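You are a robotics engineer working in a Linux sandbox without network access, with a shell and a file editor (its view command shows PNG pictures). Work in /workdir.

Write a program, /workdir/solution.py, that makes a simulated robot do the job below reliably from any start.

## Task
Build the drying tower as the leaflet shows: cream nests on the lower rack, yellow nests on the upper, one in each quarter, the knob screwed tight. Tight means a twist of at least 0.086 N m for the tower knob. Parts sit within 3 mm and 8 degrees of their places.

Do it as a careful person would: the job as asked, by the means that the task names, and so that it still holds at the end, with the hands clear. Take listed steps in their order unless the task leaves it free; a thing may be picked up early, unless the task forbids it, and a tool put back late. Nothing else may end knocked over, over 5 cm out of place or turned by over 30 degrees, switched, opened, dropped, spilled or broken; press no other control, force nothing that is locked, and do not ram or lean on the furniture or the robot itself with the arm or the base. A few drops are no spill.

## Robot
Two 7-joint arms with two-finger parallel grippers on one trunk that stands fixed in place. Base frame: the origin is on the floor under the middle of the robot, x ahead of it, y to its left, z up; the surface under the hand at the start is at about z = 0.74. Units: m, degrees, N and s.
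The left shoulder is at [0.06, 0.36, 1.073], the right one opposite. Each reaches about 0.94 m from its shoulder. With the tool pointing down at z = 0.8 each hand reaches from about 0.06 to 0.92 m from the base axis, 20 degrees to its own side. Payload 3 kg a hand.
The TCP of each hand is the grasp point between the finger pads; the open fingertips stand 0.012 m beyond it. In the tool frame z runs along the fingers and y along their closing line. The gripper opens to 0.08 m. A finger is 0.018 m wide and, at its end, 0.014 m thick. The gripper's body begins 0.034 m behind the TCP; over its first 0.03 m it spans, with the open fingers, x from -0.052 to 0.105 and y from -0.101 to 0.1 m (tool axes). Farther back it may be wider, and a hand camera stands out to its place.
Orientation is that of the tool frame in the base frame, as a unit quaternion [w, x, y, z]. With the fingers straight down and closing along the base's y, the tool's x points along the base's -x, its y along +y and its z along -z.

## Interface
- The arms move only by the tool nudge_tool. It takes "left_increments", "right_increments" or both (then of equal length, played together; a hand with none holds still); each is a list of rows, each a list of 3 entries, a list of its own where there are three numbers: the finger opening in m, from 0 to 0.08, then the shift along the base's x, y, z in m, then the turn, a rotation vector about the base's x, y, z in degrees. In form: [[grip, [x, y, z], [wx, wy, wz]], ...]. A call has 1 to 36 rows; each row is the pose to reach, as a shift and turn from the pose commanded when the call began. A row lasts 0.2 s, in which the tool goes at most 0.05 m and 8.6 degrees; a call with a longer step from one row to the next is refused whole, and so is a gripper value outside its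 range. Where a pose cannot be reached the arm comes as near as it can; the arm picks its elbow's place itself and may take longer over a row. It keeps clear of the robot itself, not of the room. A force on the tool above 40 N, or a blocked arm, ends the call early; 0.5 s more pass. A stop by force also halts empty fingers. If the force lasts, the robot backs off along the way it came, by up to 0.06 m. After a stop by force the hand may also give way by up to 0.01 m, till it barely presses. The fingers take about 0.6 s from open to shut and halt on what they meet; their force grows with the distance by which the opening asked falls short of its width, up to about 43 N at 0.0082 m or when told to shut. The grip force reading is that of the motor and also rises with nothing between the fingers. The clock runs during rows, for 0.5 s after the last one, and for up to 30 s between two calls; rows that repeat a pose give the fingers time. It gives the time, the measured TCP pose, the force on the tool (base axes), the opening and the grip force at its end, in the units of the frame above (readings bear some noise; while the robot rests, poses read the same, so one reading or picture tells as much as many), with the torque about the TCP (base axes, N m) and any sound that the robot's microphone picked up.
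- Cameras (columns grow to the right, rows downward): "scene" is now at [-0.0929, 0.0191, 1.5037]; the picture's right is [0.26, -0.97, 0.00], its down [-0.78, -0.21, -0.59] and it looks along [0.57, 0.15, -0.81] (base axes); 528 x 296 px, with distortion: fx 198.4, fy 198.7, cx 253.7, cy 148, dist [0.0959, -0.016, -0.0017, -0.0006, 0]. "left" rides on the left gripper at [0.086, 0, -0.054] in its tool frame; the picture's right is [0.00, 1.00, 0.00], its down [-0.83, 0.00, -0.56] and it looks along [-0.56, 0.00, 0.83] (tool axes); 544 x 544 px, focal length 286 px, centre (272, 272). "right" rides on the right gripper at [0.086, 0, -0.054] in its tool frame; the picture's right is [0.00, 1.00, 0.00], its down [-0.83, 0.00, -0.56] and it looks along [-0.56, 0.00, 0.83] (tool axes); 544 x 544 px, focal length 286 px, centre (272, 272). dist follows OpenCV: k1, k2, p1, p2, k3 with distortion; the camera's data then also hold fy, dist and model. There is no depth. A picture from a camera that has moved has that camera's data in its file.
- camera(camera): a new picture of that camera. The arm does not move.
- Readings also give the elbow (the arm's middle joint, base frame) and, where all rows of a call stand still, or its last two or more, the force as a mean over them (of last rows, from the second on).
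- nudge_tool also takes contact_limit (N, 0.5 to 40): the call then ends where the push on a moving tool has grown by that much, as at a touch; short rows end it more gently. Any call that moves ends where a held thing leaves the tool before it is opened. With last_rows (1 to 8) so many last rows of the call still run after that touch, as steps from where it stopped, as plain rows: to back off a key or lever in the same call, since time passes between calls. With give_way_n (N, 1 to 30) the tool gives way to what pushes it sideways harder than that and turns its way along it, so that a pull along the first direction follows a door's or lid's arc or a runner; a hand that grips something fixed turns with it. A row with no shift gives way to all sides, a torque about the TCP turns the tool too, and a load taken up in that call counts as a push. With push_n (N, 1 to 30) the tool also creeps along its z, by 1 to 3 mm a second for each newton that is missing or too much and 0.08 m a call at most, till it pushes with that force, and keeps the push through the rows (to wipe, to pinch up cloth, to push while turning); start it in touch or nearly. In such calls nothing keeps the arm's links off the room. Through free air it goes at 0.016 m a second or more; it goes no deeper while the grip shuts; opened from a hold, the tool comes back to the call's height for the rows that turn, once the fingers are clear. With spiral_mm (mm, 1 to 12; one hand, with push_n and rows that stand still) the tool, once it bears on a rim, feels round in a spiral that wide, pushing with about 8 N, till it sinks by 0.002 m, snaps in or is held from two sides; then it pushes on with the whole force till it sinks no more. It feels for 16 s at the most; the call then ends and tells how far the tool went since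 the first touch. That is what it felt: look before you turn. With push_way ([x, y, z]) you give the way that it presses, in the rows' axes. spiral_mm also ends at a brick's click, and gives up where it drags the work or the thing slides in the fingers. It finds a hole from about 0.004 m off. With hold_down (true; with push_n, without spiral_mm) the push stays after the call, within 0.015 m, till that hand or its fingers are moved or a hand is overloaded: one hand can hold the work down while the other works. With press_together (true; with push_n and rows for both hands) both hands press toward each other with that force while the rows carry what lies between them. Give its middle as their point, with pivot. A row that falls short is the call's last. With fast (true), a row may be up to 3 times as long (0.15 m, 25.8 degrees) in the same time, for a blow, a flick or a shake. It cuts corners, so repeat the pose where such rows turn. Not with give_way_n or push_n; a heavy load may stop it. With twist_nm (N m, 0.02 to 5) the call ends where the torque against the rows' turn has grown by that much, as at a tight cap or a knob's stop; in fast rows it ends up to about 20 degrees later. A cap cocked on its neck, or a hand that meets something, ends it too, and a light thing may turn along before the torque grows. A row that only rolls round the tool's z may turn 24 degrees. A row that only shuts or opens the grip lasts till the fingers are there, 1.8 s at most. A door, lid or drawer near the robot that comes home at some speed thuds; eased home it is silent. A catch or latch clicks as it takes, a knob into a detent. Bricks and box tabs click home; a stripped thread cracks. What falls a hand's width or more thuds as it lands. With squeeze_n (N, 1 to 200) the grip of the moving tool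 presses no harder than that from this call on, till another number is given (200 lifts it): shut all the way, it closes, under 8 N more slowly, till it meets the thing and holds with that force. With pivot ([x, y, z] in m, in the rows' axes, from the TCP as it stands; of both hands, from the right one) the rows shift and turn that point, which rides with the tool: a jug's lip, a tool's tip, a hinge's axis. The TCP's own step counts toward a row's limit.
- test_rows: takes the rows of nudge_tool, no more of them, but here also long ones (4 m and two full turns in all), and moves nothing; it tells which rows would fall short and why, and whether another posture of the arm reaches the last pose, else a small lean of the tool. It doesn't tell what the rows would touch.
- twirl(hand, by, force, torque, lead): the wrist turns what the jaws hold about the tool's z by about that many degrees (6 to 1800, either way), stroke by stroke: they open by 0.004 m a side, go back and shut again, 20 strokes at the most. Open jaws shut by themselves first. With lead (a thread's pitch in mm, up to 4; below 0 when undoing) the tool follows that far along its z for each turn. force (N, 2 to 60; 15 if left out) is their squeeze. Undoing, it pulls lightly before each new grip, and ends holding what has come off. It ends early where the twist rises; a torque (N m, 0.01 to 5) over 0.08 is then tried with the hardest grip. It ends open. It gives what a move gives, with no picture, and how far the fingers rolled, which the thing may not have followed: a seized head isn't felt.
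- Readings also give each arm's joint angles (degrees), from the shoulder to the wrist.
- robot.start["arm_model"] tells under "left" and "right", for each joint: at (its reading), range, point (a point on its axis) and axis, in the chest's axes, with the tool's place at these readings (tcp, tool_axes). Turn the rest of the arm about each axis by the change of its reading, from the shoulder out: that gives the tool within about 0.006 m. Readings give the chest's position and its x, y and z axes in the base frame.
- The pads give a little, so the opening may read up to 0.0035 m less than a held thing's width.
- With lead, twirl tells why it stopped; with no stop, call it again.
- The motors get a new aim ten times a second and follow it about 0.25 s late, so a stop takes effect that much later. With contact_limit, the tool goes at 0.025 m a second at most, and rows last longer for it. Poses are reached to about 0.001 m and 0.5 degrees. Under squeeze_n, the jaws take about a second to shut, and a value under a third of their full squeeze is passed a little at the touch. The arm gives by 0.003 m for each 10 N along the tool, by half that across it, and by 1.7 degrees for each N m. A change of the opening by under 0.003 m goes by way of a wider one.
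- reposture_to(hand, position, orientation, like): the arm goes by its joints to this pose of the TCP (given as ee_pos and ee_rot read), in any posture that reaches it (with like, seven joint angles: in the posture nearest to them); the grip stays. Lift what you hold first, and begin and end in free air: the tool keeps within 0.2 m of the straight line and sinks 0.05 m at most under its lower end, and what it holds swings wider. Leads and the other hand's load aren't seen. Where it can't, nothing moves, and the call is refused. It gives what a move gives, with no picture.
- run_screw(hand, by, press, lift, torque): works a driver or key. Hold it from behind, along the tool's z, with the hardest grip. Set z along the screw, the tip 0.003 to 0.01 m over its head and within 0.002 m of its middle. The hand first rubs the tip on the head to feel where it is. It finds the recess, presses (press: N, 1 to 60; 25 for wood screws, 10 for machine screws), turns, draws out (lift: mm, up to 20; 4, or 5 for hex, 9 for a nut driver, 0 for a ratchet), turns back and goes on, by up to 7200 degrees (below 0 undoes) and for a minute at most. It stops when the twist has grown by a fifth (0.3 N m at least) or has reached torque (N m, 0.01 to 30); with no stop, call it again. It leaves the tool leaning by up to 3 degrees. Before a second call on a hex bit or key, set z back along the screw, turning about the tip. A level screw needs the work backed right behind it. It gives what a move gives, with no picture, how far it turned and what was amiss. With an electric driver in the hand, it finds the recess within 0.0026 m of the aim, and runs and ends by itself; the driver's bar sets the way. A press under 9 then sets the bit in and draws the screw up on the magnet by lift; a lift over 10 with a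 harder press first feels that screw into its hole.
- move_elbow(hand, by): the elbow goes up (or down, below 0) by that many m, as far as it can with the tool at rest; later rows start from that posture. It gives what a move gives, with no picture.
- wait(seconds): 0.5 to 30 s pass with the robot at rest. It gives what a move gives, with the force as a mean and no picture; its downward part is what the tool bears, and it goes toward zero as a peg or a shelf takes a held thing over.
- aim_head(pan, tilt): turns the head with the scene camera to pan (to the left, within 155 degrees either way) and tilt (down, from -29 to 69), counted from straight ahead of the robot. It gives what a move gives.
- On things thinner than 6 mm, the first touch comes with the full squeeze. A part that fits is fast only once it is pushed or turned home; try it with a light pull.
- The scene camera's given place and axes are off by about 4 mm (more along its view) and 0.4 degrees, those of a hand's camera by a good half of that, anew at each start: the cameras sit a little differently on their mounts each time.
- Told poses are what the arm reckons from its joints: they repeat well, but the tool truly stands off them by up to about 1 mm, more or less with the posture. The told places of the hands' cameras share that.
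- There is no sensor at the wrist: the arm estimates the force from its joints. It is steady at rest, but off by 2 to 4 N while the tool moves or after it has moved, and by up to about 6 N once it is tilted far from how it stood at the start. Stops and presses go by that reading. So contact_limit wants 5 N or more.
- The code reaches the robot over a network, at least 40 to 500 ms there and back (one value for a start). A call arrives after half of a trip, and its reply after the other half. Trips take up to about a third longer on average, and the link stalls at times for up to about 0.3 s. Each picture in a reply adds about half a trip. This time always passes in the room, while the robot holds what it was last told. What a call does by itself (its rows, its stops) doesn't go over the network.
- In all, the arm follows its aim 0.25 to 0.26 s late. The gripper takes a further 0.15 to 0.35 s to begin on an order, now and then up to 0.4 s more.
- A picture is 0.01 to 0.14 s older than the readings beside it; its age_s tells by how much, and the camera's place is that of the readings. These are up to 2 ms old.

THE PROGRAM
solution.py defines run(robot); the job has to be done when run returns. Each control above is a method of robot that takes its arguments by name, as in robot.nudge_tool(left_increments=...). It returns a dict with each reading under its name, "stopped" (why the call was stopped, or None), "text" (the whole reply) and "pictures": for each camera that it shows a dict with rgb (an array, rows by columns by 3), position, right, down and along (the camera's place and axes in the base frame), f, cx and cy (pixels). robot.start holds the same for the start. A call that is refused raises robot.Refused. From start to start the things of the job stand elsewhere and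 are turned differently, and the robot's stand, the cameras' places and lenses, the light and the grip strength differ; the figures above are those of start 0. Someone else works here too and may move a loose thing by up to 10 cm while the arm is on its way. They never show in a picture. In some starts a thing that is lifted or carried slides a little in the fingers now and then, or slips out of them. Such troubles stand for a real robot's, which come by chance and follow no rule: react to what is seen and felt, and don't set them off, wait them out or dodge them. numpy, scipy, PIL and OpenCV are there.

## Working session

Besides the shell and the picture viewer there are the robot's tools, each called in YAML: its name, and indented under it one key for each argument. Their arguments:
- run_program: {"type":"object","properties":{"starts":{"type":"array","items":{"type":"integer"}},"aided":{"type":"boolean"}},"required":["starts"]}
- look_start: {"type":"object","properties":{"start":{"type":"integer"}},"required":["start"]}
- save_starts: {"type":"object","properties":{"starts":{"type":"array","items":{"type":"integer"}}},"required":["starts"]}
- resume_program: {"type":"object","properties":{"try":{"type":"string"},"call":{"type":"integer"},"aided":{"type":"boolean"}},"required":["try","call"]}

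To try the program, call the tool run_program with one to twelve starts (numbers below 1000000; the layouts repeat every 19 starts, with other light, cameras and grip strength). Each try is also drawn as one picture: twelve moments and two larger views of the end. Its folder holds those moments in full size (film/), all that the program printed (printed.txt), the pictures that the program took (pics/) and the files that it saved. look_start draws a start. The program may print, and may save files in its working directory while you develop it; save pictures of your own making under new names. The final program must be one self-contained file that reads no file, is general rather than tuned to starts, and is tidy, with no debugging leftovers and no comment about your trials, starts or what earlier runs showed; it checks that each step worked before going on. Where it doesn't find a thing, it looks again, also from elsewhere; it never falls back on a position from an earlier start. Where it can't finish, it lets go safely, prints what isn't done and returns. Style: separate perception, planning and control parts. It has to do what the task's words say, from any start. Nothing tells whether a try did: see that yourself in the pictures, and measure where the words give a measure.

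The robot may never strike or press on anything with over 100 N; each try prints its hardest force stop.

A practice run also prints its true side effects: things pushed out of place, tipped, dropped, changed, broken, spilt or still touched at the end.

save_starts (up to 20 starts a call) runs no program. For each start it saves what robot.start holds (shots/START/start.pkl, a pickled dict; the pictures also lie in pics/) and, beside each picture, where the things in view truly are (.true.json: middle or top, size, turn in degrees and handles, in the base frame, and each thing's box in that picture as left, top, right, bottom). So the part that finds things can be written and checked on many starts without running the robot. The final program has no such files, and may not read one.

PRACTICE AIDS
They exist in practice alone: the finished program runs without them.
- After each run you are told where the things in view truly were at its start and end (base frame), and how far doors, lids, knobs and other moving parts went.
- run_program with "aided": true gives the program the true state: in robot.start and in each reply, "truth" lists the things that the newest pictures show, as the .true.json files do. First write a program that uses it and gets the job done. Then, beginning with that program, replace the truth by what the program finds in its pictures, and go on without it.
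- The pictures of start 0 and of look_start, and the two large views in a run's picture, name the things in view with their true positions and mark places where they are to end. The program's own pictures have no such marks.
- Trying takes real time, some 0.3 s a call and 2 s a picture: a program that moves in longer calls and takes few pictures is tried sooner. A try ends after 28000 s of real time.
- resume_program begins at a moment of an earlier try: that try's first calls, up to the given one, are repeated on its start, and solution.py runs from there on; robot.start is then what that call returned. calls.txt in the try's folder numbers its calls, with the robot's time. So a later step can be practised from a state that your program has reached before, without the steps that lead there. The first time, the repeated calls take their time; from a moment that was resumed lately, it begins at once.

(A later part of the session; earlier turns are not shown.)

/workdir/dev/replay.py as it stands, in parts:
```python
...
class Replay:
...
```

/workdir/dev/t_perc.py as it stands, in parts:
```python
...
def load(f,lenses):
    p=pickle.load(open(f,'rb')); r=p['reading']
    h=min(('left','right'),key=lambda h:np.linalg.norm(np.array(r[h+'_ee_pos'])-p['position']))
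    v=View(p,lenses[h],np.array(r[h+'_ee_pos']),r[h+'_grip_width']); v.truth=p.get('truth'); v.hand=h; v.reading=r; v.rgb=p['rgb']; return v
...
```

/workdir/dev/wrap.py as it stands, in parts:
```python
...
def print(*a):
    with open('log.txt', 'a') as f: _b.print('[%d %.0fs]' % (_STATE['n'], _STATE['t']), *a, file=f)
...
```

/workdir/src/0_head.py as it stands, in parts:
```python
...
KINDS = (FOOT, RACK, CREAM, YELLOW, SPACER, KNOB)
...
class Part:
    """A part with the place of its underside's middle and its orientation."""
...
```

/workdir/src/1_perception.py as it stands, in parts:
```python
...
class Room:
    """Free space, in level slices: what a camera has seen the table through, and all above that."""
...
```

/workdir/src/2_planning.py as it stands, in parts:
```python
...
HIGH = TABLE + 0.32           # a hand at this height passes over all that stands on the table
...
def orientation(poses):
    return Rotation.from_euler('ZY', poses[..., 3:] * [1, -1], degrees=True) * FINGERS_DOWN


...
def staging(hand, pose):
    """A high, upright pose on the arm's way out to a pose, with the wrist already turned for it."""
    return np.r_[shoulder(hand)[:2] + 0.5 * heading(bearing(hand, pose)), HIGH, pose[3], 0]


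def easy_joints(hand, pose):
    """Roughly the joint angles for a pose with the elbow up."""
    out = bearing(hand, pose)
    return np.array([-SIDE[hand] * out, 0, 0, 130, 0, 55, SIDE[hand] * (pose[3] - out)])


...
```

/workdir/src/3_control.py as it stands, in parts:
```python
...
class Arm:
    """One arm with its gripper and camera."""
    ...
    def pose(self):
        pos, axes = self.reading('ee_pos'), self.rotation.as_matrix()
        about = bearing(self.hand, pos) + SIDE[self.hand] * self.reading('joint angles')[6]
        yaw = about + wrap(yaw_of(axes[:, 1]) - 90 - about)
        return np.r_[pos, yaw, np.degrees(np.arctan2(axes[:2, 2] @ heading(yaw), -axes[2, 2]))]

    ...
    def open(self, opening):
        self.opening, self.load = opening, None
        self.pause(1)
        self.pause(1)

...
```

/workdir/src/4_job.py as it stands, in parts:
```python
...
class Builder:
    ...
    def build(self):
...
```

```bash
cd /workdir; export OMP_NUM_THREADS=1 OPENBLAS_NUM_THREADS=1; grep -l "fell short" runs/*/log.txt; python3 - <<'E'
import pickle,glob,numpy as np
np.set_printoptions(suppress=True,precision=3,linewidth=200)
for f in sorted(glob.glob('runs/01[4-9]_*/calls.pkl')):
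    L=pickle.load(open(f,'rb'))
    worst=(0,)
    for i,(n,kw,r) in enumerate(L):
        for h in('left','right'):
            j=r.get(h+'_joint angles')
            if j and abs(j[2])>worst[0]: worst=(abs(j[2]),i,h,j,r[h+'_ee_pos'])
    if worst[0]>75: print(f[5:16],worst[1:])
L=pickle.load(open('runs/019_start40/calls.pkl','rb'))
for i in range(296,338):
    n,kw,r=L[i]
    if 'right_joint angles' in r: print(i,n,r['right_ee_pos'],r['right_joint angles'],r['right_elbow'])
am=L[0][2]['arm_model']
print(am['right'])
E
```

```text
runs/010_start15/log.txt
runs/010_start8/log.txt
runs/019_start40/log.txt
015_start21 (128, 'right', [-115.8, -23.3, 150.8, 165.5, -8.6, -14.4, 56.1], [0.3602, -0.185, 0.7593])
017_start22 (155, 'right', [-68.7, 31.4, 106.5, 127.0, -32.9, 66.6, -169.8], [0.4926, -0.1091, 1.0598])
017_start25 (117, 'right', [-118.1, -36.7, 141.9, 134.7, 56.3, 26.1, -23.6], [0.5175, -0.2314, 0.7552])
017_start34 (374, 'right', [118.2, 21.4, -111.6, 128.0, 22.8, 62.3, -105.9], [0.5498, -0.2616, 1.0591])
018_start38 (54, 'right', [-86.9, 18.9, 114.2, 128.0, -19.7, 61.5, -81.8], [0.5189, -0.162, 1.0602])
018_start46 (514, 'right', [114.2, 18.7, -113.8, 127.9, 19.3, 61.4, -110.5], [0.5593, -0.3226, 1.0595])
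018_start48 (329, 'left', [-79.4, 38.3, 105.4, 126.3, -39.3, 70.6, 45.0], [0.5406, 0.2231, 1.0606])
018_start52 (244, 'right', [-62.1, 23.8, 110.0, 127.8, -24.8, 62.8, -164.1], [0.4274, -0.0209, 1.06])
019_start32 (281, 'right', [-93.2, 11.2, 131.1, 128.5, -10.0, 59.5, -36.6], [0.4648, -0.066, 1.0602])
019_start35 (212, 'right', [-70.3, 31.0, 106.8, 127.0, -32.7, 66.6, -171.6], [0.4975, -0.1186, 1.0604])
019_start40 (351, 'right', [-147.5, -10.2, 165.0, 162.7, -62.4, -7.9, 41.1], [0.3611, -0.1687, 0.811])
019_start42 (344, 'right', [-58.6, 28.9, 107.2, 127.2, -30.2, 65.5, -70.2], [0.4323, -0.0268, 1.0594])
296 nudge_tool [0.66, -0.141, 1.0796] [-0.3, 16.6, 23.0, 96.8, -6.8, 67.8, 24.4] [0.223, -0.329, 1.354]
298 nudge_tool [0.5291, -0.1884, 1.0602] [-2.7, -8.1, 22.1, 128.9, 3.6, 58.6, 17.3] [0.093, -0.3301, 1.3969]
299 reposture_to [0.4868, -0.1, 1.06] [27.9, -7.3, 3.5, 128.8, 0.2, 58.6, -64.3] [0.0941, -0.3358, 1.397]
300 nudge_tool [0.614, -0.0232, 0.8392] [29.4, 34.9, 2.0, 104.8, -1.4, 40.3, -63.3] [0.2752, -0.236, 1.2851]
302 nudge_tool [0.6144, -0.0229, 0.8396] [16.1, 36.2, 16.4, 104.5, -14.9, 41.2, -134.7] [0.2938, -0.2679, 1.2809]
304 nudge_tool [0.4871, -0.1006, 1.0595] [8.5, -7.9, 22.1, 128.8, 3.7, 58.7, -147.1] [0.087, -0.3251, 1.396]
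305 reposture_to [0.545, -0.4815, 1.0602] [-14.3, -7.4, 0.3, 128.9, 0.2, 58.4, -14.2] [0.1, -0.37, 1.3969]
306 nudge_tool [0.38, -0.4399, 1.0598] [-14.0, -39.5, 0.0, 156.7, -0.2, 62.8, -14.0] [-0.0731, -0.327, 1.3691]
307 nudge_tool [0.3798, -0.4396, 1.0602] [-13.9, -39.5, 0.0, 156.7, -0.2, 62.9, -14.0] [-0.0731, -0.327, 1.3691]
308 nudge_tool [0.38, -0.4396, 1.0602] [-13.9, -39.5, 0.0, 156.7, -0.2, 62.9, -14.0] [-0.0731, -0.327, 1.3691]
310 nudge_tool [0.3802, -0.4397, 1.0601] [-13.9, -39.5, 0.0, 156.7, -0.1, 62.9, -14.0] [-0.0731, -0.327, 1.3691]
311 nudge_tool [0.38, -0.4397, 1.0601] [-13.9, -39.5, 0.0, 156.7, -0.2, 62.9, -14.0] [-0.0731, -0.327, 1.3691]
312 nudge_tool [0.663, -0.243, 0.8057] [4.4, 34.4, 6.6, 112.4, -6.9, 33.5, -44.2] [0.3048, -0.3319, 1.287]
314 nudge_tool [0.6632, -0.2439, 0.7908] [4.4, 36.3, 6.4, 111.9, -7.3, 32.2, -44.5] [0.3122, -0.331, 1.279]
315 nudge_tool [0.6634, -0.2437, 0.7553] [4.8, 41.1, 5.8, 109.9, -7.7, 29.9, -43.8] [0.328, -0.3289, 1.2569]
317 nudge_tool [0.6634, -0.2436, 0.7552] [4.8, 41.1, 5.9, 109.9, -7.7, 29.9, -43.8] [0.328, -0.3289, 1.2569]
318 nudge_tool [0.6634, -0.2436, 0.7552] [4.8, 41.1, 5.8, 109.9, -7.7, 29.9, -43.8] [0.328, -0.3289, 1.2569]
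319 nudge_tool [0.6633, -0.2437, 0.805] [4.2, 34.6, 6.7, 112.2, -7.1, 33.6, -44.1] [0.3049, -0.332, 1.2871]
320 nudge_tool [0.6892, -0.0994, 0.8499] [30.5, 39.1, -9.2, 95.8, 8.6, 45.7, 61.9] [0.293, -0.2381, 1.2672]
321 nudge_tool [0.6895, -0.0989, 0.8297] [30.6, 41.4, -9.2, 95.2, 8.8, 44.4, 62.9] [0.2991, -0.234, 1.2561]
323 nudge_tool [0.6889, -0.0983, 0.8081] [30.2, 43.5, -8.6, 95.2, 9.1, 41.8, 61.8] [0.3049, -0.2313, 1.2461]
324 nudge_tool [0.6902, -0.0983, 0.8093] [30.0, 43.7, -8.5, 94.5, 9.2, 42.7, 61.7] [0.3059, -0.232, 1.2449]
325 nudge_tool [0.6902, -0.0983, 0.8083] [30.0, 43.8, -8.5, 94.5, 9.2, 42.7, 61.7] [0.3069, -0.232, 1.2441]
326 nudge_tool [0.6891, -0.0978, 0.7881] [29.9, 45.8, -8.3, 94.4, 9.4, 40.2, 61.7] [0.3121, -0.2291, 1.235]
327 nudge_tool [0.6891, -0.0978, 0.7881] [30.0, 45.8, -8.3, 94.4, 9.4, 40.3, 61.7] [0.3121, -0.2291, 1.235]
328 nudge_tool [0.6891, -0.0978, 0.7881] [30.0, 45.8, -8.3, 94.4, 9.4, 40.3, 61.7] [0.3121, -0.2291, 1.235]
329 nudge_tool [0.6891, -0.0972, 0.8391] [30.6, 40.3, -9.0, 95.7, 8.5, 44.5, 62.2] [0.2961, -0.236, 1.2609]
330 nudge_tool [0.6894, -0.0985, 0.8382] [24.3, 40.1, -1.9, 95.4, 1.1, 44.8, 26.9] [0.3041, -0.2532, 1.2621]
332 nudge_tool [0.3493, -0.2241, 0.8076] [-77.9, -10.4, 110.2, 167.0, -6.1, 14.0, 118.2] [0.118, -0.2609, 1.3791]
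333 nudge_tool [0.3492, -0.2241, 0.8076] [-77.8, -10.3, 110.2, 167.0, -6.2, 14.0, 118.2] [0.118, -0.2609, 1.3791]
335 nudge_tool [0.3487, -0.2232, 0.7917] [-88.7, -14.4, 124.6, 166.4, 5.3, 10.7, 110.8] [0.1252, -0.2349, 1.367]
336 nudge_tool [0.3493, -0.223, 0.757] [-103.2, -22.7, 145.5, 162.6, 29.6, 6.1, 93.8] [0.148, -0.1911, 1.3381]
{'at': [5.46, -14.46, 5.7, 147.23, 1.81, 47.26, 9.46], 'range': [[-164.0, 164.0], [-99.0, 99.0], [-164.0, 164.0], [6.0, 174.0], [-164.0, 164.0], [-33.0, 179.0], [-209.0, 119.0]], 'point': [[0.06, -0.36, 0.0], [0.06, -0.36, 0.0], [-0.0185, -0.3675, 0.306], [0.0598, -0.3518, 0.3265], [0.3922, -0.2924, 0.1259], [0.3922, -0.2924, 0.1259], [0.4788, -0.2777, 0.0188]], 'axis': [[0.0, 0.0, 1.0], [-0.0952, 0.9955, 0.0], [-0.2485, -0.0238, 0.9683], [-0.1904, 0.9814, -0.0248], [0.723, 0.1231, -0.6798], [-0.1693, 0.9856, -0.0016], [-0.0013, -0.0018, -1.0]], 'slides': [False, False, False, False, False, False, False], 'tcp': [0.4787, -0.2778, -0.0812], 'tool_axes': [[-1.0, -0.005, 0.0013], [-0.005, 1.0, -0.0018], [-0.0013, -0.0018, -1.0]]}
```

```bash
cd /workdir; export OMP_NUM_THREADS=1 OPENBLAS_NUM_THREADS=1; cat > dev/fk.py <<'E'
import numpy as np
from scipy.spatial.transform import Rotation as Rot
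from scipy.optimize import least_squares as _ls
def fk(model,q):
    p=np.array(model['tcp'],float); R=np.array(model['tool_axes'],float).T
    for k in range(6,-1,-1):
        r=Rot.from_rotvec(np.array(model['axis'][k])/np.linalg.norm(model['axis'][k])*np.radians(q[k]-model['at'][k])); c=np.array(model['point'][k])
        p=c+r.apply(p-c); R=r.as_matrix()@R
    return p+[0,0,1.073],R
def ik(model,pos,rot,like):
    def res(q):
        p,R=fk(model,q); return np.r_[(p-pos)*1000,(Rot.from_matrix(R)*rot.inv()).as_rotvec(degrees=True)*5,(q-like)*0.01]
    return _ls(res,like).x
E
python3 - <<'E'
exec(open('/workdir/dev/replay.py').read()); exec(open('/workdir/dev/fk.py').read())
np.set_printoptions(suppress=True,precision=3,linewidth=200)
for f,i in (('019_start40',349),('015_start21',128),('017_start25',117),('019_start40',336)):
    R=Replay('runs/'+f); am=R.start['arm_model']['right']; r=R.L[i][2]; q=np.array(r['right_joint angles'])
    class Rb: start=r
    arm=Arm(Rb,'right'); pose=arm.pose
    print(f,pose,fk(am,q)[0])
    for goal in (staging('right',pose),np.r_[pose[:2],HIGH,pose[3],0]):
        q1=ik(am,goal[:3],orientation(goal),easy_joints('right',goal)); print(' goal',goal,q1.round())
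        for s in np.linspace(0,1,11):
            p,A=fk(am,q+(q1-q)*s); print('   ',round(s,1),p,'tilt %.0f'%np.degrees(np.arccos(-A[2,2])))
E
```

```text
019_start40 [ 0.36  -0.17   0.81  39.71  11.832] [ 0.359 -0.17   0.809]
 goal [ 0.482 -0.093  1.06  39.71   0.   ] [ 32.  -7.  -0. 129.  -0.  59.  -7.]
    0.0 [ 0.359 -0.17   0.809] tilt 12
    0.1 [ 0.403 -0.183  0.819] tilt 14
    0.2 [ 0.444 -0.19   0.841] tilt 18
    0.3 [ 0.477 -0.19   0.872] tilt 23
    0.4 [ 0.501 -0.186  0.907] tilt 25
    0.5 [ 0.516 -0.177  0.942] tilt 26
    0.6 [ 0.522 -0.165  0.975] tilt 24
    0.7 [ 0.521 -0.15   1.004] tilt 20
    0.8 [ 0.513 -0.133  1.027] tilt 15
    0.9 [ 0.5   -0.114  1.045] tilt 8
    1.0 [ 0.482 -0.093  1.06 ] tilt nan
 goal [ 0.36 -0.17  1.06 39.71  0.  ] [ 32. -34.  -0. 153.  -0.  61.  -7.]
    0.0 [ 0.359 -0.17   0.809] tilt 12
    0.1 [ 0.374 -0.202  0.793] tilt 10
    0.2 [ 0.393 -0.234  0.794] tilt 17
    0.3 [ 0.415 -0.259  0.813] tilt 25
    0.4 [ 0.435 -0.273  0.848] tilt 32
    0.5 [ 0.45  -0.273  0.893] tilt 36
    0.6 [ 0.453 -0.263  0.941] tilt 36
    0.7 [ 0.445 -0.245  0.985] tilt 32
    0.8 [ 0.425 -0.222  1.02 ] tilt 25
    0.9 [ 0.396 -0.197  1.045] tilt 14
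    1.0 [ 0.36 -0.17  1.06] tilt nan
015_start21 [ 0.36  -0.185  0.759 -9.817 12.106] [ 0.36  -0.185  0.759]
 goal [ 0.492 -0.108  1.06  -9.817  0.   ] [ 30.  -7.  -0. 129.  -0.  59.  40.]
    0.0 [ 0.36  -0.185  0.759] tilt 12
    0.1 [ 0.403 -0.18   0.79 ] tilt 17
    0.2 [ 0.439 -0.167  0.83 ] tilt 20
    0.3 [ 0.466 -0.151  0.875] tilt 23
    0.4 [ 0.484 -0.135  0.92 ] tilt 23
    0.5 [ 0.494 -0.122  0.962] tilt 22
    0.6 [ 0.499 -0.112  0.997] tilt 20
    0.7 [ 0.5   -0.107  1.024] tilt 16
    0.8 [ 0.498 -0.105  1.043] tilt 11
    0.9 [ 0.496 -0.106  1.054] tilt 6
    1.0 [ 0.492 -0.108  1.06 ] tilt nan
 goal [ 0.36  -0.185  1.06  -9.817  0.   ] [ 30. -36.   0. 154.  -0.  61.  40.]
    0.0 [ 0.36  -0.185  0.759] tilt 12
    0.1 [ 0.381 -0.212  0.77 ] tilt 16
    0.2 [ 0.403 -0.23   0.795] tilt 22
    0.3 [ 0.423 -0.238  0.831] tilt 27
    0.4 [ 0.438 -0.237  0.875] tilt 30
    0.5 [ 0.443 -0.23   0.92 ] tilt 31
    0.6 [ 0.44  -0.219  0.964] tilt 29
    0.7 [ 0.428 -0.209  1.002] tilt 25
    0.8 [ 0.409 -0.199  1.031] tilt 18
    0.9 [ 0.386 -0.191  1.05 ] tilt 10
    1.0 [ 0.36  -0.185  1.06 ] tilt nan
017_start25 [ 0.517 -0.231  0.755 -0.114 -0.114] [ 0.517 -0.231  0.755]
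 goal [ 0.541 -0.225  1.06  -0.114  0.   ] [ 16.  -7.   0. 129.  -0.  59.  16.]
    0.0 [ 0.517 -0.231  0.755] tilt 0
    0.1 [ 0.549 -0.212  0.823] tilt 5
    0.2 [ 0.567 -0.19   0.894] tilt 10
    0.3 [ 0.574 -0.171  0.961] tilt 13
    0.4 [ 0.571 -0.16   1.019] tilt 15
    0.5 [ 0.565 -0.157  1.063] tilt 16
    0.6 [ 0.557 -0.162  1.092] tilt 16
    0.7 [ 0.552 -0.173  1.103] tilt 14
    0.8 [ 0.548 -0.188  1.1  ] tilt 10
    0.9 [ 0.545 -0.206  1.084] tilt 6
    1.0 [ 0.541 -0.225  1.06 ] tilt nan
 goal [ 0.517 -0.231  1.06  -0.114  0.   ] [ 16. -12.   0. 133.  -0.  58.  16.]
    0.0 [ 0.517 -0.231  0.755] tilt 0
    0.1 [ 0.545 -0.217  0.819] tilt 5
    0.2 [ 0.562 -0.199  0.886] tilt 9
    0.3 [ 0.567 -0.182  0.95 ] tilt 12
    0.4 [ 0.564 -0.171  1.007] tilt 15
    0.5 [ 0.555 -0.168  1.051] tilt 15
    0.6 [ 0.546 -0.173  1.081] tilt 15
    0.7 [ 0.537 -0.183  1.095] tilt 13
    0.8 [ 0.53  -0.197  1.095] tilt 10
    0.9 [ 0.524 -0.213  1.082] tilt 5
    1.0 [ 0.518 -0.231  1.06 ] tilt nan
019_start40 [  0.349  -0.223   0.757 -79.845  11.863] [ 0.35  -0.222  0.757]
 goal [  0.512  -0.146   1.06  -79.845   0.   ] [ 25.  -7.   0. 129.  -0.  59. 105.]
    0.0 [ 0.35  -0.222  0.757] tilt 12
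    0.1 [ 0.386 -0.199  0.79 ] tilt 11
    0.2 [ 0.416 -0.174  0.829] tilt 11
    0.3 [ 0.439 -0.15   0.871] tilt 11
    0.4 [ 0.456 -0.131  0.914] tilt 10
    0.5 [ 0.468 -0.118  0.954] tilt 10
    0.6 [ 0.478 -0.111  0.989] tilt 9
    0.7 [ 0.486 -0.112  1.018] tilt 8
    0.8 [ 0.494 -0.118  1.039] tilt 6
    0.9 [ 0.503 -0.13   1.052] tilt 3
    1.0 [ 0.512 -0.146  1.06 ] tilt nan
 goal [  0.349  -0.223   1.06  -79.845   0.   ] [ 25. -42.   0. 158.   0.  64. 105.]
    0.0 [ 0.35  -0.222  0.757] tilt 12
    0.1 [ 0.363 -0.239  0.773] tilt 16
    0.2 [ 0.379 -0.25   0.798] tilt 19
    0.3 [ 0.394 -0.254  0.832] tilt 22
    0.4 [ 0.405 -0.251  0.872] tilt 23
    0.5 [ 0.41  -0.244  0.915] tilt 22
    0.6 [ 0.408 -0.235  0.957] tilt 21
    0.7 [ 0.399 -0.227  0.995] tilt 18
    0.8 [ 0.385 -0.223  1.027] tilt 13
    0.9 [ 0.368 -0.222  1.049] tilt 7
    1.0 [ 0.349 -0.223  1.06 ] tilt nan<stdin>:11: RuntimeWarning: invalid value encountered in arccos
```

```bash
cd /workdir; cut -c1-330 runs/019_start54/log.txt | head -70; echo; cut -c1-330 runs/019_start55/log.txt | tail -52
```

```text
[32 71s] stock [('rac', 0.742, 0.277, 0.74), ('rac', 0.522, 0.24, 0.74), ('cre', 0.569, -0.318, 0.74), ('cre', 0.475, -0.171, 0.74), ('cre', 0.838, -0.285, 0.74), ('cre', 0.727, -0.206, 0.74), ('yel', 0.585, -0.223, 0.74), ('yel', 0.661, -0.355, 0.74), ('yel', 0.739, -0.31, 0.74), ('yel', 0.744, -0.039, 0.74), ('spa', 0.468, 0.0
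[46 117s] INJECTED DROP rack [ 6.1700e-01 -3.6000e-02  8.9200e-01 -4.4667e+01 -2.1200e-01]
[46 117s] Trouble: the rack was let go.
[58 141s] stock [('rac', 0.742, 0.277, 0.74), ('cre', 0.569, -0.318, 0.74), ('cre', 0.839, -0.285, 0.74), ('cre', 0.727, -0.205, 0.74), ('cre', 0.474, -0.171, 0.74), ('yel', 0.586, -0.223, 0.74), ('yel', 0.739, -0.31, 0.74), ('yel', 0.661, -0.355, 0.74), ('yel', 0.743, -0.038, 0.74), ('spa', 0.468, 0.008, 0.74), ('kno', 0.461, -
[64 159s] fallen rack [0.602 0.001 0.774] (array([ 0.5911, -0.0056,  0.8176]), array([-0.5 ,  0.6 ,  0.62]))
[84 207s] stock [('rac', 0.742, 0.277, 0.74), ('cre', 0.839, -0.285, 0.74), ('cre', 0.569, -0.318, 0.74), ('cre', 0.727, -0.205, 0.74), ('cre', 0.476, -0.171, 0.74), ('yel', 0.739, -0.311, 0.74), ('yel', 0.661, -0.355, 0.74), ('yel', 0.586, -0.223, 0.74), ('spa', 0.469, 0.008, 0.74), ('kno', 0.461, -0.059, 0.74)] ['rack', 'yello
[91 240s] fallen rack [ 0.607 -0.006  0.789] (array([ 0.5915, -0.003 ,  0.818 ]), array([-0.51,  0.61,  0.61]))
[99 262s] fallen yellow nest [ 0.743 -0.038  0.753] (array([ 0.7444, -0.038 ,  0.7467]), array([0., 0., 1.]))
[116 301s] stock [('rac', 0.742, 0.277, 0.74), ('cre', 0.839, -0.285, 0.74), ('cre', 0.569, -0.318, 0.74), ('cre', 0.727, -0.205, 0.74), ('cre', 0.476, -0.171, 0.74), ('yel', 0.739, -0.311, 0.74), ('yel', 0.586, -0.223, 0.74), ('yel', 0.661, -0.355, 0.74), ('yel', 0.743, -0.039, 0.74), ('spa', 0.469, 0.008, 0.74), ('kno', 0.461,
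[122 340s] fallen rack [ 0.608 -0.003  0.79 ] (array([ 0.5919, -0.0029,  0.8175]), array([-0.5 ,  0.61,  0.61]))
[124 347s] Trouble: the tower is not where it was.
[136 371s] stock [('rac', 0.742, 0.277, 0.74), ('cre', 0.569, -0.319, 0.74), ('cre', 0.84, -0.285, 0.74), ('cre', 0.727, -0.205, 0.74), ('cre', 0.474, -0.171, 0.74), ('yel', 0.586, -0.223, 0.74), ('yel', 0.661, -0.355, 0.74), ('yel', 0.739, -0.311, 0.74), ('yel', 0.744, -0.038, 0.74), ('spa', 0.468, 0.008, 0.74), ('kno', 0.461, 
[142 390s] fallen rack [0.602 0.002 0.774] (array([ 0.5914, -0.0052,  0.8175]), array([-0.51,  0.6 ,  0.62]))
[162 436s] stock [('rac', 0.742, 0.277, 0.74), ('cre', 0.569, -0.319, 0.74), ('cre', 0.84, -0.286, 0.74), ('cre', 0.727, -0.205, 0.74), ('cre', 0.475, -0.171, 0.74), ('yel', 0.739, -0.311, 0.74), ('yel', 0.661, -0.355, 0.74), ('yel', 0.586, -0.223, 0.74), ('spa', 0.469, 0.008, 0.74), ('kno', 0.462, -0.059, 0.74)] ['rack', 'yello
[171 473s] fallen rack [ 0.607 -0.006  0.789] (array([ 0.5919, -0.0029,  0.817 ]), array([-0.5 ,  0.61,  0.61]))
[178 496s] fallen yellow nest [ 0.743 -0.038  0.753] (array([ 0.7442, -0.0376,  0.7467]), array([0., 0., 1.]))
[193 531s] stock [('rac', 0.742, 0.277, 0.74), ('cre', 0.84, -0.286, 0.74), ('cre', 0.569, -0.319, 0.74), ('cre', 0.727, -0.205, 0.74), ('cre', 0.475, -0.171, 0.74), ('yel', 0.739, -0.311, 0.74), ('yel', 0.586, -0.223, 0.74), ('yel', 0.661, -0.355, 0.74), ('yel', 0.744, -0.039, 0.74), ('spa', 0.469, 0.008, 0.74), ('kno', 0.462, 
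[201 574s] fallen rack [ 0.608 -0.002  0.79 ] (array([ 0.5918, -0.0032,  0.8173]), array([-0.5 ,  0.61,  0.61]))
[205 591s] Trouble: the tower is not where it was.
[217 615s] stock [('rac', 0.741, 0.277, 0.74), ('cre', 0.57, -0.318, 0.74), ('cre', 0.84, -0.285, 0.74), ('cre', 0.727, -0.205, 0.74), ('cre', 0.474, -0.171, 0.74), ('yel', 0.586, -0.223, 0.74), ('yel', 0.661, -0.355, 0.74), ('yel', 0.739, -0.31, 0.74), ('yel', 0.744, -0.039, 0.74), ('spa', 0.468, 0.009, 0.74), ('kno', 0.461, -0
[223 634s] fallen rack [0.603 0.002 0.775] (array([ 0.5915, -0.0057,  0.8189]), array([-0.5 ,  0.6 ,  0.62]))
[223 634s] Moving a knob aside.
[249 685s] Bringing a rack nearer.
[265 707s] Bringing a rack nearer.
[280 728s] Bringing a rack nearer.
[296 750s] Bringing a rack nearer.
[312 773s] Bringing a rack nearer.
[328 795s] Bringing a rack nearer.
[344 818s] Bringing a rack nearer.
[360 839s] Bringing a rack nearer.
[376 862s] Bringing a rack nearer.
[391 883s] Bringing a rack nearer.
[407 905s] Bringing a rack nearer.
[423 927s] Bringing a rack nearer.
[439 949s] Bringing a rack nearer.
[455 971s] Bringing a rack nearer.
[471 993s] Bringing a rack nearer.
[486 1014s] Bringing a rack nearer.
[502 1037s] Bringing a rack nearer.
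[518 1059s] Bringing a rack nearer.
[534 1082s] Bringing a rack nearer.
[550 1104s] Bringing a rack nearer.
[566 1127s] STOPPED nudge_tool stopped in row 6 (left hand): the held thing left the tool; the commanded pose is now the measured one
[567 1128s] Trouble: the rack slipped out of the fingers.
[580 1152s] stock [('rac', 0.735, 0.279, 0.74), ('cre', 0.569, -0.318, 0.74), ('cre', 0.839, -0.285, 0.74), ('cre', 0.727, -0.205, 0.74), ('cre', 0.474, -0.171, 0.74), ('yel', 0.586, -0.223, 0.74), ('yel', 0.739, -0.31, 0.74), ('yel', 0.661, -0.355, 0.74), ('yel', 0.744, -0.038, 0.74), ('spa', 0.468, 0.008, 0.74), ('kno', 0.435,
[586 1170s] fallen rack [0.603 0.002 0.774] (array([ 0.5913, -0.0057,  0.8186]), array([-0.5 ,  0.6 ,  0.62]))
[606 1219s] stock [('rac', 0.735, 0.279, 0.74), ('cre', 0.569, -0.318, 0.74), ('cre', 0.839, -0.285, 0.74), ('cre', 0.727, -0.205, 0.74), ('cre', 0.475, -0.171, 0.74), ('yel', 0.739, -0.311, 0.74), ('yel', 0.661, -0.355, 0.74), ('yel', 0.586, -0.223, 0.74), ('spa', 0.469, 0.008, 0.74), ('kno', 0.435, -0.08, 0.74)] ['rack', 'yell
[613 1250s] fallen rack [ 0.607 -0.006  0.791] (array([ 0.5914, -0.0029,  0.8184]), array([-0.51,  0.61,  0.61]))
[621 1271s] fallen yellow nest [ 0.743 -0.038  0.753] (array([ 0.7442, -0.0378,  0.7467]), array([0., 0., 1.]))
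[638 1310s] stock [('rac', 0.735, 0.279, 0.74), ('cre', 0.839, -0.285, 0.74), ('cre', 0.569, -0.318, 0.74), ('cre', 0.727, -0.205, 0.74), ('cre', 0.475, -0.171, 0.74), ('yel', 0.739, -0.311, 0.74), ('yel', 0.586, -0.223, 0.74), ('yel', 0.661, -0.355, 0.74), ('yel', 0.744, -0.039, 0.74), ('spa', 0.469, 0.008, 0.74), ('kno', 0.435
[644 1345s] fallen rack [ 0.608 -0.003  0.791] (array([ 0.5916, -0.0034,  0.8174]), array([-0.49,  0.61,  0.62]))
[660 1380s] The rack went 9.1 mm down the rod.
[666 1387s] Trouble: the rack is not seated.
[679 1415s] stock [('cre', 0.569, -0.318, 0.74), ('cre', 0.84, -0.285, 0.74), ('cre', 0.727, -0.205, 0.74), ('cre', 0.473, -0.171, 0.74), ('yel', 0.586, -0.223, 0.74), ('yel', 0.661, -0.355, 0.74), ('yel', 0.739, -0.31, 0.74), ('kno', 0.435, -0.08, 0.74)] ['rack', 'yellow nest', 'spacer']
[686 1438s] fallen rack [0.568 0.032 0.78 ] (array([0.5581, 0.043 , 0.7726]), array([-0.06,  0.05,  1.  ]))
[695 1465s] fallen rack [ 0.651 -0.066  0.761] (array([ 0.6173, -0.0377,  0.7946]), array([ 0.05, -0.07,  1.  ]))
[699 1474s] fallen yellow nest [ 0.743 -0.036  0.755] (array([ 0.7487, -0.0385,  0.7435]), array([-0.99,  0.14,  0.07]))
[706 1496s] fallen spacer [0.458 0.014 0.759] (array([0.4578, 0.0137, 0.7564]), array([0., 0., 1.]))
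[706 1496s] Moving a rack aside.
[714 1511s] Trouble: the fingers shut to 10 mm, not on the rack.
[725 1534s] stock [('cre', 0.569, -0.318, 0.74), ('cre', 0.839, -0.285, 0.74), ('cre', 0.727, -0.205, 0.74), ('cre', 0.474, -0.171, 0.74), ('yel', 0.586, -0.223, 0.74), ('yel', 0.739, -0.31, 0.74), ('yel', 0.661, -0.354, 0.74), ('spa', 0.457, 0.014, 0.74), ('kno', 0.435, -0.08, 0.74)] ['rack', 'yellow nest']
[730 1552s] fallen rack [0.568 0.032 0.781] (array([0.5576, 0.0432, 0.7723]), array([-0.06,  0.05,  1.  ]))
[736 1570s] fallen rack [ 0.651 -0.066  0.761] (array([ 0.6174, -0.0374,  0.7949]), array([ 0.05, -0.06,  1.  ]))
[740 1579s] fallen yellow nest [ 0.743 -0.036  0.756] (array([ 0.7485, -0.0382,  0.7435]), array([-0.99,  0.14,  0.08]))
[740 1579s] Moving a rack aside.
[750 1606s] Trouble: the fingers shut to 10 mm, not on the rack.
[762 1631s] stock [('cre', 0.569, -0.318, 0.74), ('cre', 0.84, -0.285, 0.74), ('cre', 0.727, -0.205, 0.74), ('cre', 0.474, -0.171, 0.74), ('yel', 0.586, -0.223, 0.74), ('yel', 0.661, -0.355, 0.74), ('yel', 0.739, -0.31, 0.74), ('spa', 0.457, 0.014, 0.74), ('kno', 0.435, -0.08, 0.74)] ['rack', 'yellow nest']
[767 1650s] fallen rack [0.569 0.031 0.781] (array([0.5581, 0.043 , 0.7731]), array([-0.06,  0.05,  1.  ]))
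[774 1671s] fallen rack [ 0.652 -0.067  0.76 ] (array([ 0.617 , -0.0379,  0.7948]), array([ 0.06, -0.06,  1.  ]))
[778 1681s] fallen yellow nest [ 0.743 -0.036  0.756] (array([ 0.7479, -0.0383,  0.7439]), array([-0.98,  0.14,  0.13]))

[104 250s] The rack went 9.2 mm down the rod.
[129 297s] A cream nest lies 1.6 mm from its place.
[138 321s] STOPPED nudge_tool stopped in row 1 (right hand): the held thing left the tool; the commanded pose is now the measured one
[151 344s] A cream nest lies 0.9 mm from its place.
[169 382s] A cream nest lies 2.9 mm from its place.
[181 404s] INJECTED DROP cream nest [ 7.1800e-01 -3.9000e-02  8.1000e-01 -4.5389e+01  1.6700e-01]
[181 404s] Trouble: the cream nest was let go.
[194 435s] stock [('rac', 0.518, 0.353, 0.74), ('cre', 0.78, -0.133, 0.74), ('yel', 0.578, 0.077, 0.74), ('yel', 0.714, -0.208, 0.74), ('yel', 0.806, -0.29, 0.74), ('yel', 0.469, -0.209, 0.74), ('spa', 0.452, -0.037, 0.74), ('kno', 0.589, 0.178, 0.74), ('cre', 0.645, 0.036, 0.768), ('cre', 0.719, -0.039, 0.768), ('cre', 0.644, -
[200 456s] A cream nest lies 0.8 mm from its place.
[207 477s] A cream nest lies 1.2 mm from its place.
[213 492s] A cream nest lies 1.7 mm from its place.
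[238 546s] A cream nest lies 2.8 mm from its place.
[257 586s] A cream nest lies 1.0 mm from its place.
[269 613s] INJECTED DROP spacer [ 4.5200e-01 -3.6000e-02  8.1000e-01  8.0345e+01  2.3500e-01]
[269 613s] Trouble: the spacer was let go.
[280 638s] stock [('rac', 0.518, 0.353, 0.74), ('yel', 0.578, 0.077, 0.74), ('yel', 0.714, -0.208, 0.74), ('yel', 0.806, -0.29, 0.74), ('yel', 0.468, -0.209, 0.74), ('kno', 0.589, 0.178, 0.74)] ['spacer']
[286 657s] fallen spacer [ 0.453 -0.037  0.759] (array([ 0.4518, -0.0362,  0.7552]), array([0., 0., 1.]))
[302 694s] The spacer went 9.8 mm down the rod.
[307 702s] Moving a yellow nest aside.
[337 761s] The rack went 9.3 mm down the rod.
[360 806s] INJECTED DROP yellow nest [6.44000e-01 3.60000e-02 8.63000e-01 1.34716e+02 3.50000e-02]
[360 806s] Trouble: the yellow nest was let go.
[372 832s] stock [('yel', 0.51, 0.085, 0.74), ('yel', 0.806, -0.29, 0.74), ('yel', 0.468, -0.209, 0.74), ('kno', 0.59, 0.177, 0.74), ('yel', 0.638, 0.038, 0.822)] []
[377 847s] A yellow nest lies 7.0 mm from its place.
[388 876s] Bringing a yellow nest nearer.
[418 937s] A yellow nest lies 2.4 mm from its place.
[442 991s] A yellow nest lies 0.8 mm from its place.
[466 1046s] A yellow nest lies 2.1 mm from its place.
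[484 1084s] A yellow nest lies 0.4 mm from its place.
[508 1134s] A yellow nest lies 1.3 mm from its place.
[529 1181s] A yellow nest lies 0.5 mm from its place.
[542 1214s] INJECTED DROP knob [ 6.8200e-01 -2.0000e-03  8.9700e-01 -8.0183e+01  6.6000e-01]
[542 1214s] Trouble: the knob was let go.
[554 1239s] stock [] ['knob']
[560 1257s] fallen knob [ 0.7   -0.068  0.836] (array([ 0.6931, -0.0719,  0.8428]), array([ 0.6 ,  0.52, -0.6 ]))
[560 1257s] Trouble: no knob can be reached.
[572 1289s] stock [] ['knob']
[576 1300s] fallen knob [ 0.706 -0.067  0.83 ] (array([ 0.6922, -0.0726,  0.8447]), array([ 0.6 ,  0.5 , -0.63]))
[576 1300s] Trouble: no knob can be reached.
[589 1337s] stock [] ['knob']
[596 1357s] fallen knob [ 0.702 -0.068  0.834] (array([ 0.6917, -0.0688,  0.8427]), array([ 0.58,  0.57, -0.58]))
[596 1357s] Trouble: no knob can be reached.
[610 1393s] stock [] ['knob']
[615 1408s] fallen knob [ 0.705 -0.067  0.831] (array([ 0.6917, -0.0695,  0.842 ]), array([ 0.57,  0.55, -0.61]))
[615 1408s] Trouble: no knob can be reached.
[626 1438s] stock [] ['knob']
[630 1450s] fallen knob [ 0.703 -0.068  0.833] (array([ 0.6931, -0.072 ,  0.8432]), array([ 0.6 ,  0.52, -0.61]))
[630 1450s] Trouble: no knob can be reached.
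[642 1482s] stock [] ['knob']
[646 1493s] fallen knob [ 0.7   -0.069  0.836] (array([ 0.6931, -0.0719,  0.8436]), array([ 0.64,  0.49, -0.58]))
[646 1493s] Trouble: no knob can be reached.
[650 1511s] Not done: knob.
```

```bash
cd /workdir; export OMP_NUM_THREADS=1 OPENBLAS_NUM_THREADS=1; python3 - <<'E'
import pickle,glob,numpy as np
np.set_printoptions(suppress=True,precision=3,linewidth=200)
for f,a,b in(('015_start21',114,140),('017_start25',106,130)):
    L=pickle.load(open('runs/'+f+'/calls.pkl','rb')); print(f)
    for i in range(a,b):
        n,kw,r=L[i]
        if 'right_joint angles' in r and ('right_increments' in kw or kw.get('hand')=='right'): print(i,n,r['right_ee_pos'],r['right_joint angles'],r['right_elbow'],r['right_grip_width'])
# how often is the arm flipped while low
import collections
c=collections.Counter(); near=collections.Counter()
for f in sorted(glob.glob('runs/01[4-9]_*/calls.pkl')):
    L=pickle.load(open(f,'rb'))
    for i,(n,kw,r) in enumerate(L):
        for h,s in(('left',1),('right',-1)):
            if 'squeeze_n' in kw and h+'_increments' in kw:
                p=r[h+'_ee_pos']; d=np.hypot(p[0]-.06,p[1]-.36*s); k=round(d/0.04)*0.04; c[round(k,2)]+=1
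                if abs(r[h+'_joint angles'][2])>60: near[round(k,2)]+=1; print(f[5:16],i,h,p,r[h+'_joint angles'])
print(sorted(c.items())); print(sorted(near.items()))
E
```

```text
015_start21
114 nudge_tool [0.6892, -0.0984, 0.8384] [43.3, 43.0, -24.0, 94.9, 22.2, 47.0, 54.8] [0.2798, -0.199, 1.253] 0.0598
115 nudge_tool [0.6883, -0.0971, 0.8394] [36.7, 41.1, -16.1, 95.6, 15.0, 45.3, 19.0] [0.288, -0.219, 1.2591] 0.0598
117 nudge_tool [0.348, -0.2221, 0.8073] [-76.9, -10.5, 109.9, 167.1, -5.3, 13.9, 118.0] [0.1158, -0.2599, 1.3792] 0.0678
118 nudge_tool [0.3478, -0.2223, 0.8073] [-76.9, -10.4, 109.8, 167.2, -5.3, 13.9, 118.0] [0.1158, -0.2599, 1.3792] 0.0678
120 nudge_tool [0.3477, -0.2225, 0.7918] [-88.4, -14.4, 124.6, 166.5, 5.8, 10.6, 110.8] [0.1239, -0.2339, 1.367] 0.0678
121 nudge_tool [0.3472, -0.2222, 0.7572] [-103.1, -22.5, 145.4, 163.0, 28.8, 5.9, 94.8] [0.147, -0.192, 1.3389] 0.0678
123 nudge_tool [0.3472, -0.222, 0.7575] [-103.0, -22.4, 145.3, 163.0, 28.7, 5.9, 94.8] [0.147, -0.192, 1.3389] 0.0505
124 nudge_tool [0.3472, -0.222, 0.7575] [-103.0, -22.4, 145.3, 163.0, 28.7, 5.9, 94.8] [0.147, -0.192, 1.3389] 0.0505
125 nudge_tool [0.3475, -0.2216, 0.8071] [-67.3, -18.2, 109.6, 166.1, 26.6, 15.6, 96.0] [0.084, -0.2149, 1.3641] 0.0505
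126 nudge_tool [0.3598, -0.1853, 0.8077] [-93.0, -11.7, 129.0, 169.1, -2.1, -4.7, 49.6] [0.1299, -0.2489, 1.3718] 0.0505
128 nudge_tool [0.3602, -0.185, 0.7593] [-115.8, -23.3, 150.8, 165.5, -8.6, -14.4, 56.1] [0.1789, -0.2061, 1.335] 0.0505
129 nudge_tool [0.3601, -0.1851, 0.7593] [-115.8, -23.2, 150.8, 165.6, -8.6, -14.4, 56.1] [0.1789, -0.2061, 1.335] 0.0675
130 nudge_tool [0.3601, -0.1851, 0.7593] [-115.8, -23.2, 150.8, 165.6, -8.6, -14.4, 56.1] [0.1789, -0.2061, 1.335] 0.0675
131 nudge_tool [0.3599, -0.1853, 0.8087] [-92.1, -11.5, 128.1, 169.1, -2.2, -4.5, 49.3] [0.1289, -0.249, 1.3721] 0.0675
133 nudge_tool [0.4921, -0.1081, 1.0607] [-26.9, -12.9, 54.8, 128.3, 12.3, 60.0, 31.0] [0.069, -0.289, 1.3919] 0.0675
134 reposture_to [0.5451, -0.4816, 1.0595] [-14.1, -7.2, -0.1, 128.6, 0.3, 58.8, -14.4] [0.1011, -0.3701, 1.3969] 0.0675
135 nudge_tool [0.3798, -0.4398, 1.0605] [-13.7, -39.7, -0.2, 156.8, -0.5, 62.8, -13.6] [-0.0749, -0.3278, 1.369] 0.0675
017_start25
114 nudge_tool [0.5178, -0.2311, 0.8055] [-111.2, -29.4, 133.2, 138.3, 48.1, 28.7, -18.0] [0.19, -0.191, 1.321] 0.0685
116 nudge_tool [0.5176, -0.2313, 0.7909] [-114.0, -31.3, 136.4, 137.2, 50.0, 28.2, -19.5] [0.1999, -0.1871, 1.3121] 0.0685
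117 nudge_tool [0.5175, -0.2314, 0.7552] [-118.1, -36.7, 141.9, 134.7, 56.3, 26.1, -23.6] [0.218, -0.1709, 1.2869] 0.0685
119 nudge_tool [0.5176, -0.2314, 0.7553] [-118.1, -36.7, 141.9, 134.7, 56.3, 26.1, -23.6] [0.2182, -0.1721, 1.2879] 0.0503
120 nudge_tool [0.5176, -0.2314, 0.7553] [-118.1, -36.7, 141.9, 134.7, 56.3, 26.1, -23.6] [0.2182, -0.1721, 1.2879] 0.0503
121 nudge_tool [0.5179, -0.2311, 0.8046] [-111.5, -29.6, 133.4, 138.0, 46.7, 29.2, -16.9] [0.1909, -0.1911, 1.3201] 0.0503
122 nudge_tool [0.7143, -0.0605, 0.8299] [-121.1, -59.9, 132.6, 81.6, 47.9, 59.3, 45.8] [0.268, -0.133, 1.1829] 0.0503
124 nudge_tool [0.7151, -0.0607, 0.808] [-121.9, -62.5, 133.4, 80.0, 48.7, 58.9, 46.4] [0.273, -0.1321, 1.169] 0.0503
125 nudge_tool [0.714, -0.0607, 0.8091] [-121.9, -62.1, 133.5, 80.5, 49.1, 58.6, 46.0] [0.272, -0.132, 1.1711] 0.0503
126 nudge_tool [0.7148, -0.0604, 0.7883] [-122.6, -64.3, 134.4, 79.4, 50.2, 57.5, 45.8] [0.2762, -0.131, 1.1581] 0.0503
127 nudge_tool [0.7149, -0.0604, 0.7884] [-122.6, -64.3, 134.4, 79.4, 50.2, 57.5, 45.8] [0.2762, -0.131, 1.1581] 0.0602
128 nudge_tool [0.7149, -0.0604, 0.7884] [-122.6, -64.3, 134.4, 79.4, 50.2, 57.5, 45.8] [0.2762, -0.131, 1.1581] 0.0602
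129 nudge_tool [0.7152, -0.0608, 0.8382] [-121.3, -59.4, 132.4, 81.1, 47.3, 60.6, 46.6] [0.2679, -0.135, 1.1859] 0.0602
015_start21 123 right [0.3472, -0.222, 0.7575] [-103.0, -22.4, 145.3, 163.0, 28.7, 5.9, 94.8]
017_start25 119 right [0.5176, -0.2314, 0.7553] [-118.1, -36.7, 141.9, 134.7, 56.3, 26.1, -23.6]
019_start40 338 right [0.3492, -0.2228, 0.7572] [-103.2, -22.7, 145.4, 162.7, 29.5, 6.1, 93.9]
[(0.28, 4), (0.32, 14), (0.36, 24), (0.4, 39), (0.44, 40), (0.48, 76), (0.52, 54), (0.56, 79), (0.6, 76), (0.64, 83), (0.68, 107), (0.72, 93), (0.76, 28), (0.8, 16), (0.84, 4)]
[(0.32, 2), (0.48, 1)]
```

```bash
cd /workdir; export OMP_NUM_THREADS=1 OPENBLAS_NUM_THREADS=1; mkdir -p dev/states; cat > dev/mkstate.py <<'E'
"""mkstate.py RUN CALL [drop]: replays a try up to a call and keeps the builder's state for resume_program."""
import sys
exec(open('/workdir/dev/replay.py').read())
if len(sys.argv)>3: exec(open('/workdir/dev/x_drop.py').read())
f,n=sys.argv[1],int(sys.argv[2]); B=Builder(Replay('/workdir/runs/'+f,upto=n))
try: B.build()
except End: pass
w=B.world; plain=lambda ps:[(p.kind.name,p.pos,p.rot.as_quat()) for p in ps]
pickle.dump(dict(tower=plain(w.tower),loose=plain(w.loose),room=w.room.__dict__,open_room=w.open_room.__dict__,
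  lens={h:(a.lens.mount,a.lens.paint) for h,a in B.arms.items()},opening={h:a.opening for h,a in B.arms.items()}),open(f'/workdir/dev/states/{f}_{n}.pkl','wb'))
print(plain(w.tower)[-1:],len(w.loose))
E
cat > dev/x_resume.py <<'E'
# development only: takes up the builder's state of an earlier try
_init = Builder.__init__
def _resumed(self, robot):
    _init(self, robot)
    s = _pk.load(open(_STATE_FILE, 'rb')); K = {k.name: k for k in KINDS}; w = self.world
    w.tower, w.loose = ([Part(K[n], p, Rotation.from_quat(q)) for n, p, q in s[key]] for key in ('tower', 'loose'))
    for key in ('room', 'open_room'):
        r = Room.__new__(Room); r.__dict__.update(s[key]); setattr(w, key, r)
    for h, a in self.arms.items(): a.lens.mount, a.lens.paint = s['lens'][h]; a.opening = s['opening'][h]
    self.calibrated = True
Builder.__init__ = _resumed
E
(python3 dev/mkstate.py 019_start40 348 drop | tail -3) & (python3 dev/mkstate.py 019_start54 46 drop | tail -3;  python3 dev/mkstate.py 019_start55 542 drop | tail -3); wait; cat dev/mk.sh dev/ed.py; ls -la dev/states
```

```text
Trouble: the rack was let go.
END at 47 nudge_tool
[('foot', array([ 0.61725046, -0.03528948,  0.74      ]), array([0., 0., 0., 1.]))] 11
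Trouble: the knob was let go.
END at 543 nudge_tool
[('yellow nest', array([ 0.72025737, -0.03995477,  0.8225    ]), array([0., 0., 0., 1.]))] 0
Bringing a cream nest nearer.
END at 349 nudge_tool
[('cream nest', array([ 0.69006407, -0.09908108,  0.7685    ]), array([0., 0., 0., 1.]))] 8
#!/bin/bash
cd /workdir; cat src/[0-4]_*.py > solution.py; [ "$1" = dev ] && cat dev/wrap.py $2 >> solution.py; python3 -c "import solution" && wc -l solution.py
def sub(path, old, new, count=1):
    s=open(path).read(); assert s.count(old)>=1, (path, old); open(path,'w').write(s.replace(old,new,count))
def between(path, a, b, new):
    s=open(path).read(); i=s.index(a); j=s.index(b,i) if b else len(s); open(path,'w').write(s[:i]+new+s[j:])
H,V,P,C,J=('/workdir/src/'+n for n in ('0_head.py','1_perception.py','2_planning.py','3_control.py','4_job.py'))
total 25208
drwxr-xr-x 2 agent agent    4096 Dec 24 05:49 .
drwxr-xr-x 3 agent agent    4096 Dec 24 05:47 ..
-rw-r--r-- 1 agent agent 8597870 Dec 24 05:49 019_start40_348.pkl
-rw-r--r-- 1 agent agent 8597749 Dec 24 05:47 019_start54_46.pkl
-rw-r--r-- 1 agent agent 8597743 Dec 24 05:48 019_start55_542.pkl
```

```bash
cd /workdir; export OMP_NUM_THREADS=1 OPENBLAS_NUM_THREADS=1; python3 dev/final.py runs/019_* 2>&1 | cut -c1-250; python3 dev/show.py /tmp/a.png 019_start54:64:rack 019_start55:560:knob
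```

```text
019_start32 c0.6(3) c0.4(3) c2.0(3) c1.4(3) y1.0(3) y1.1(3) y1.0(3) y1.0(3)
019_start35 c1.0(2) c0.4(2) c1.0(2) c0.7(2) y0.6(2) y0.6(2) y0.9(2) y0.2(2)
019_start37 c1.1(2) c0.6(2) c1.2(2) c1.7(2) y1.1(2) y1.1(2) y1.2(2) y1.2(2)
019_start40 c0.9(8) c1.2(8) c1.2(8)
019_start42 c0.9(2) c1.0(2) c1.0(2) c0.8(2) y0.1(2) y2.0(2) y2.1(2) y1.1(2)
019_start43 c1.0(3) c0.1(3) c0.1(3) c1.0(3) y1.3(3) y1.1(3) y1.3(3) y0.4(3)
019_start44 c0.9(3) c0.4(3) c0.9(3) c0.2(3) y0.4(3) y1.1(3) y0.4(3) y0.6(3)
019_start45 c0.4(3) c0.4(3) c0.3(3) c0.3(3) y2.4(3) y1.4(3) y0.1(3) y1.0(3)
019_start50 c0.5(3) c0.6(3) c0.6(3) c1.0(3) y1.6(3) y1.1(3) y0.5(3) y1.2(3)
019_start53 c2.5(3) c0.3(3) c0.5(3) c1.3(3) y1.5(3) y1.1(3) y2.2(3) y2.0(3)
019_start54 
019_start55 c1.4(5) c1.2(5) c1.1(5) c1.1(5) y0.2(5) y2.3(5) y1.4(5) y2.3(5)
n 83 rms 1.15 top [2.1 2.2 2.3 2.3 2.4 2.5]
019_start54:64:rack right [0.6022 0.0013 0.9098] true [ 0.592 -0.004  0.807] err [-33.9   0.6   0. ] m0.07 s0.94 paint [-0.18 -0.17]
019_start55:560:knob right [ 0.7009 -0.0687  0.8979] true [ 0.692 -0.07   0.826] err [-2.5  2.2  0. ] m0.74 s1.00 paint [-0.17 -0.24]
```

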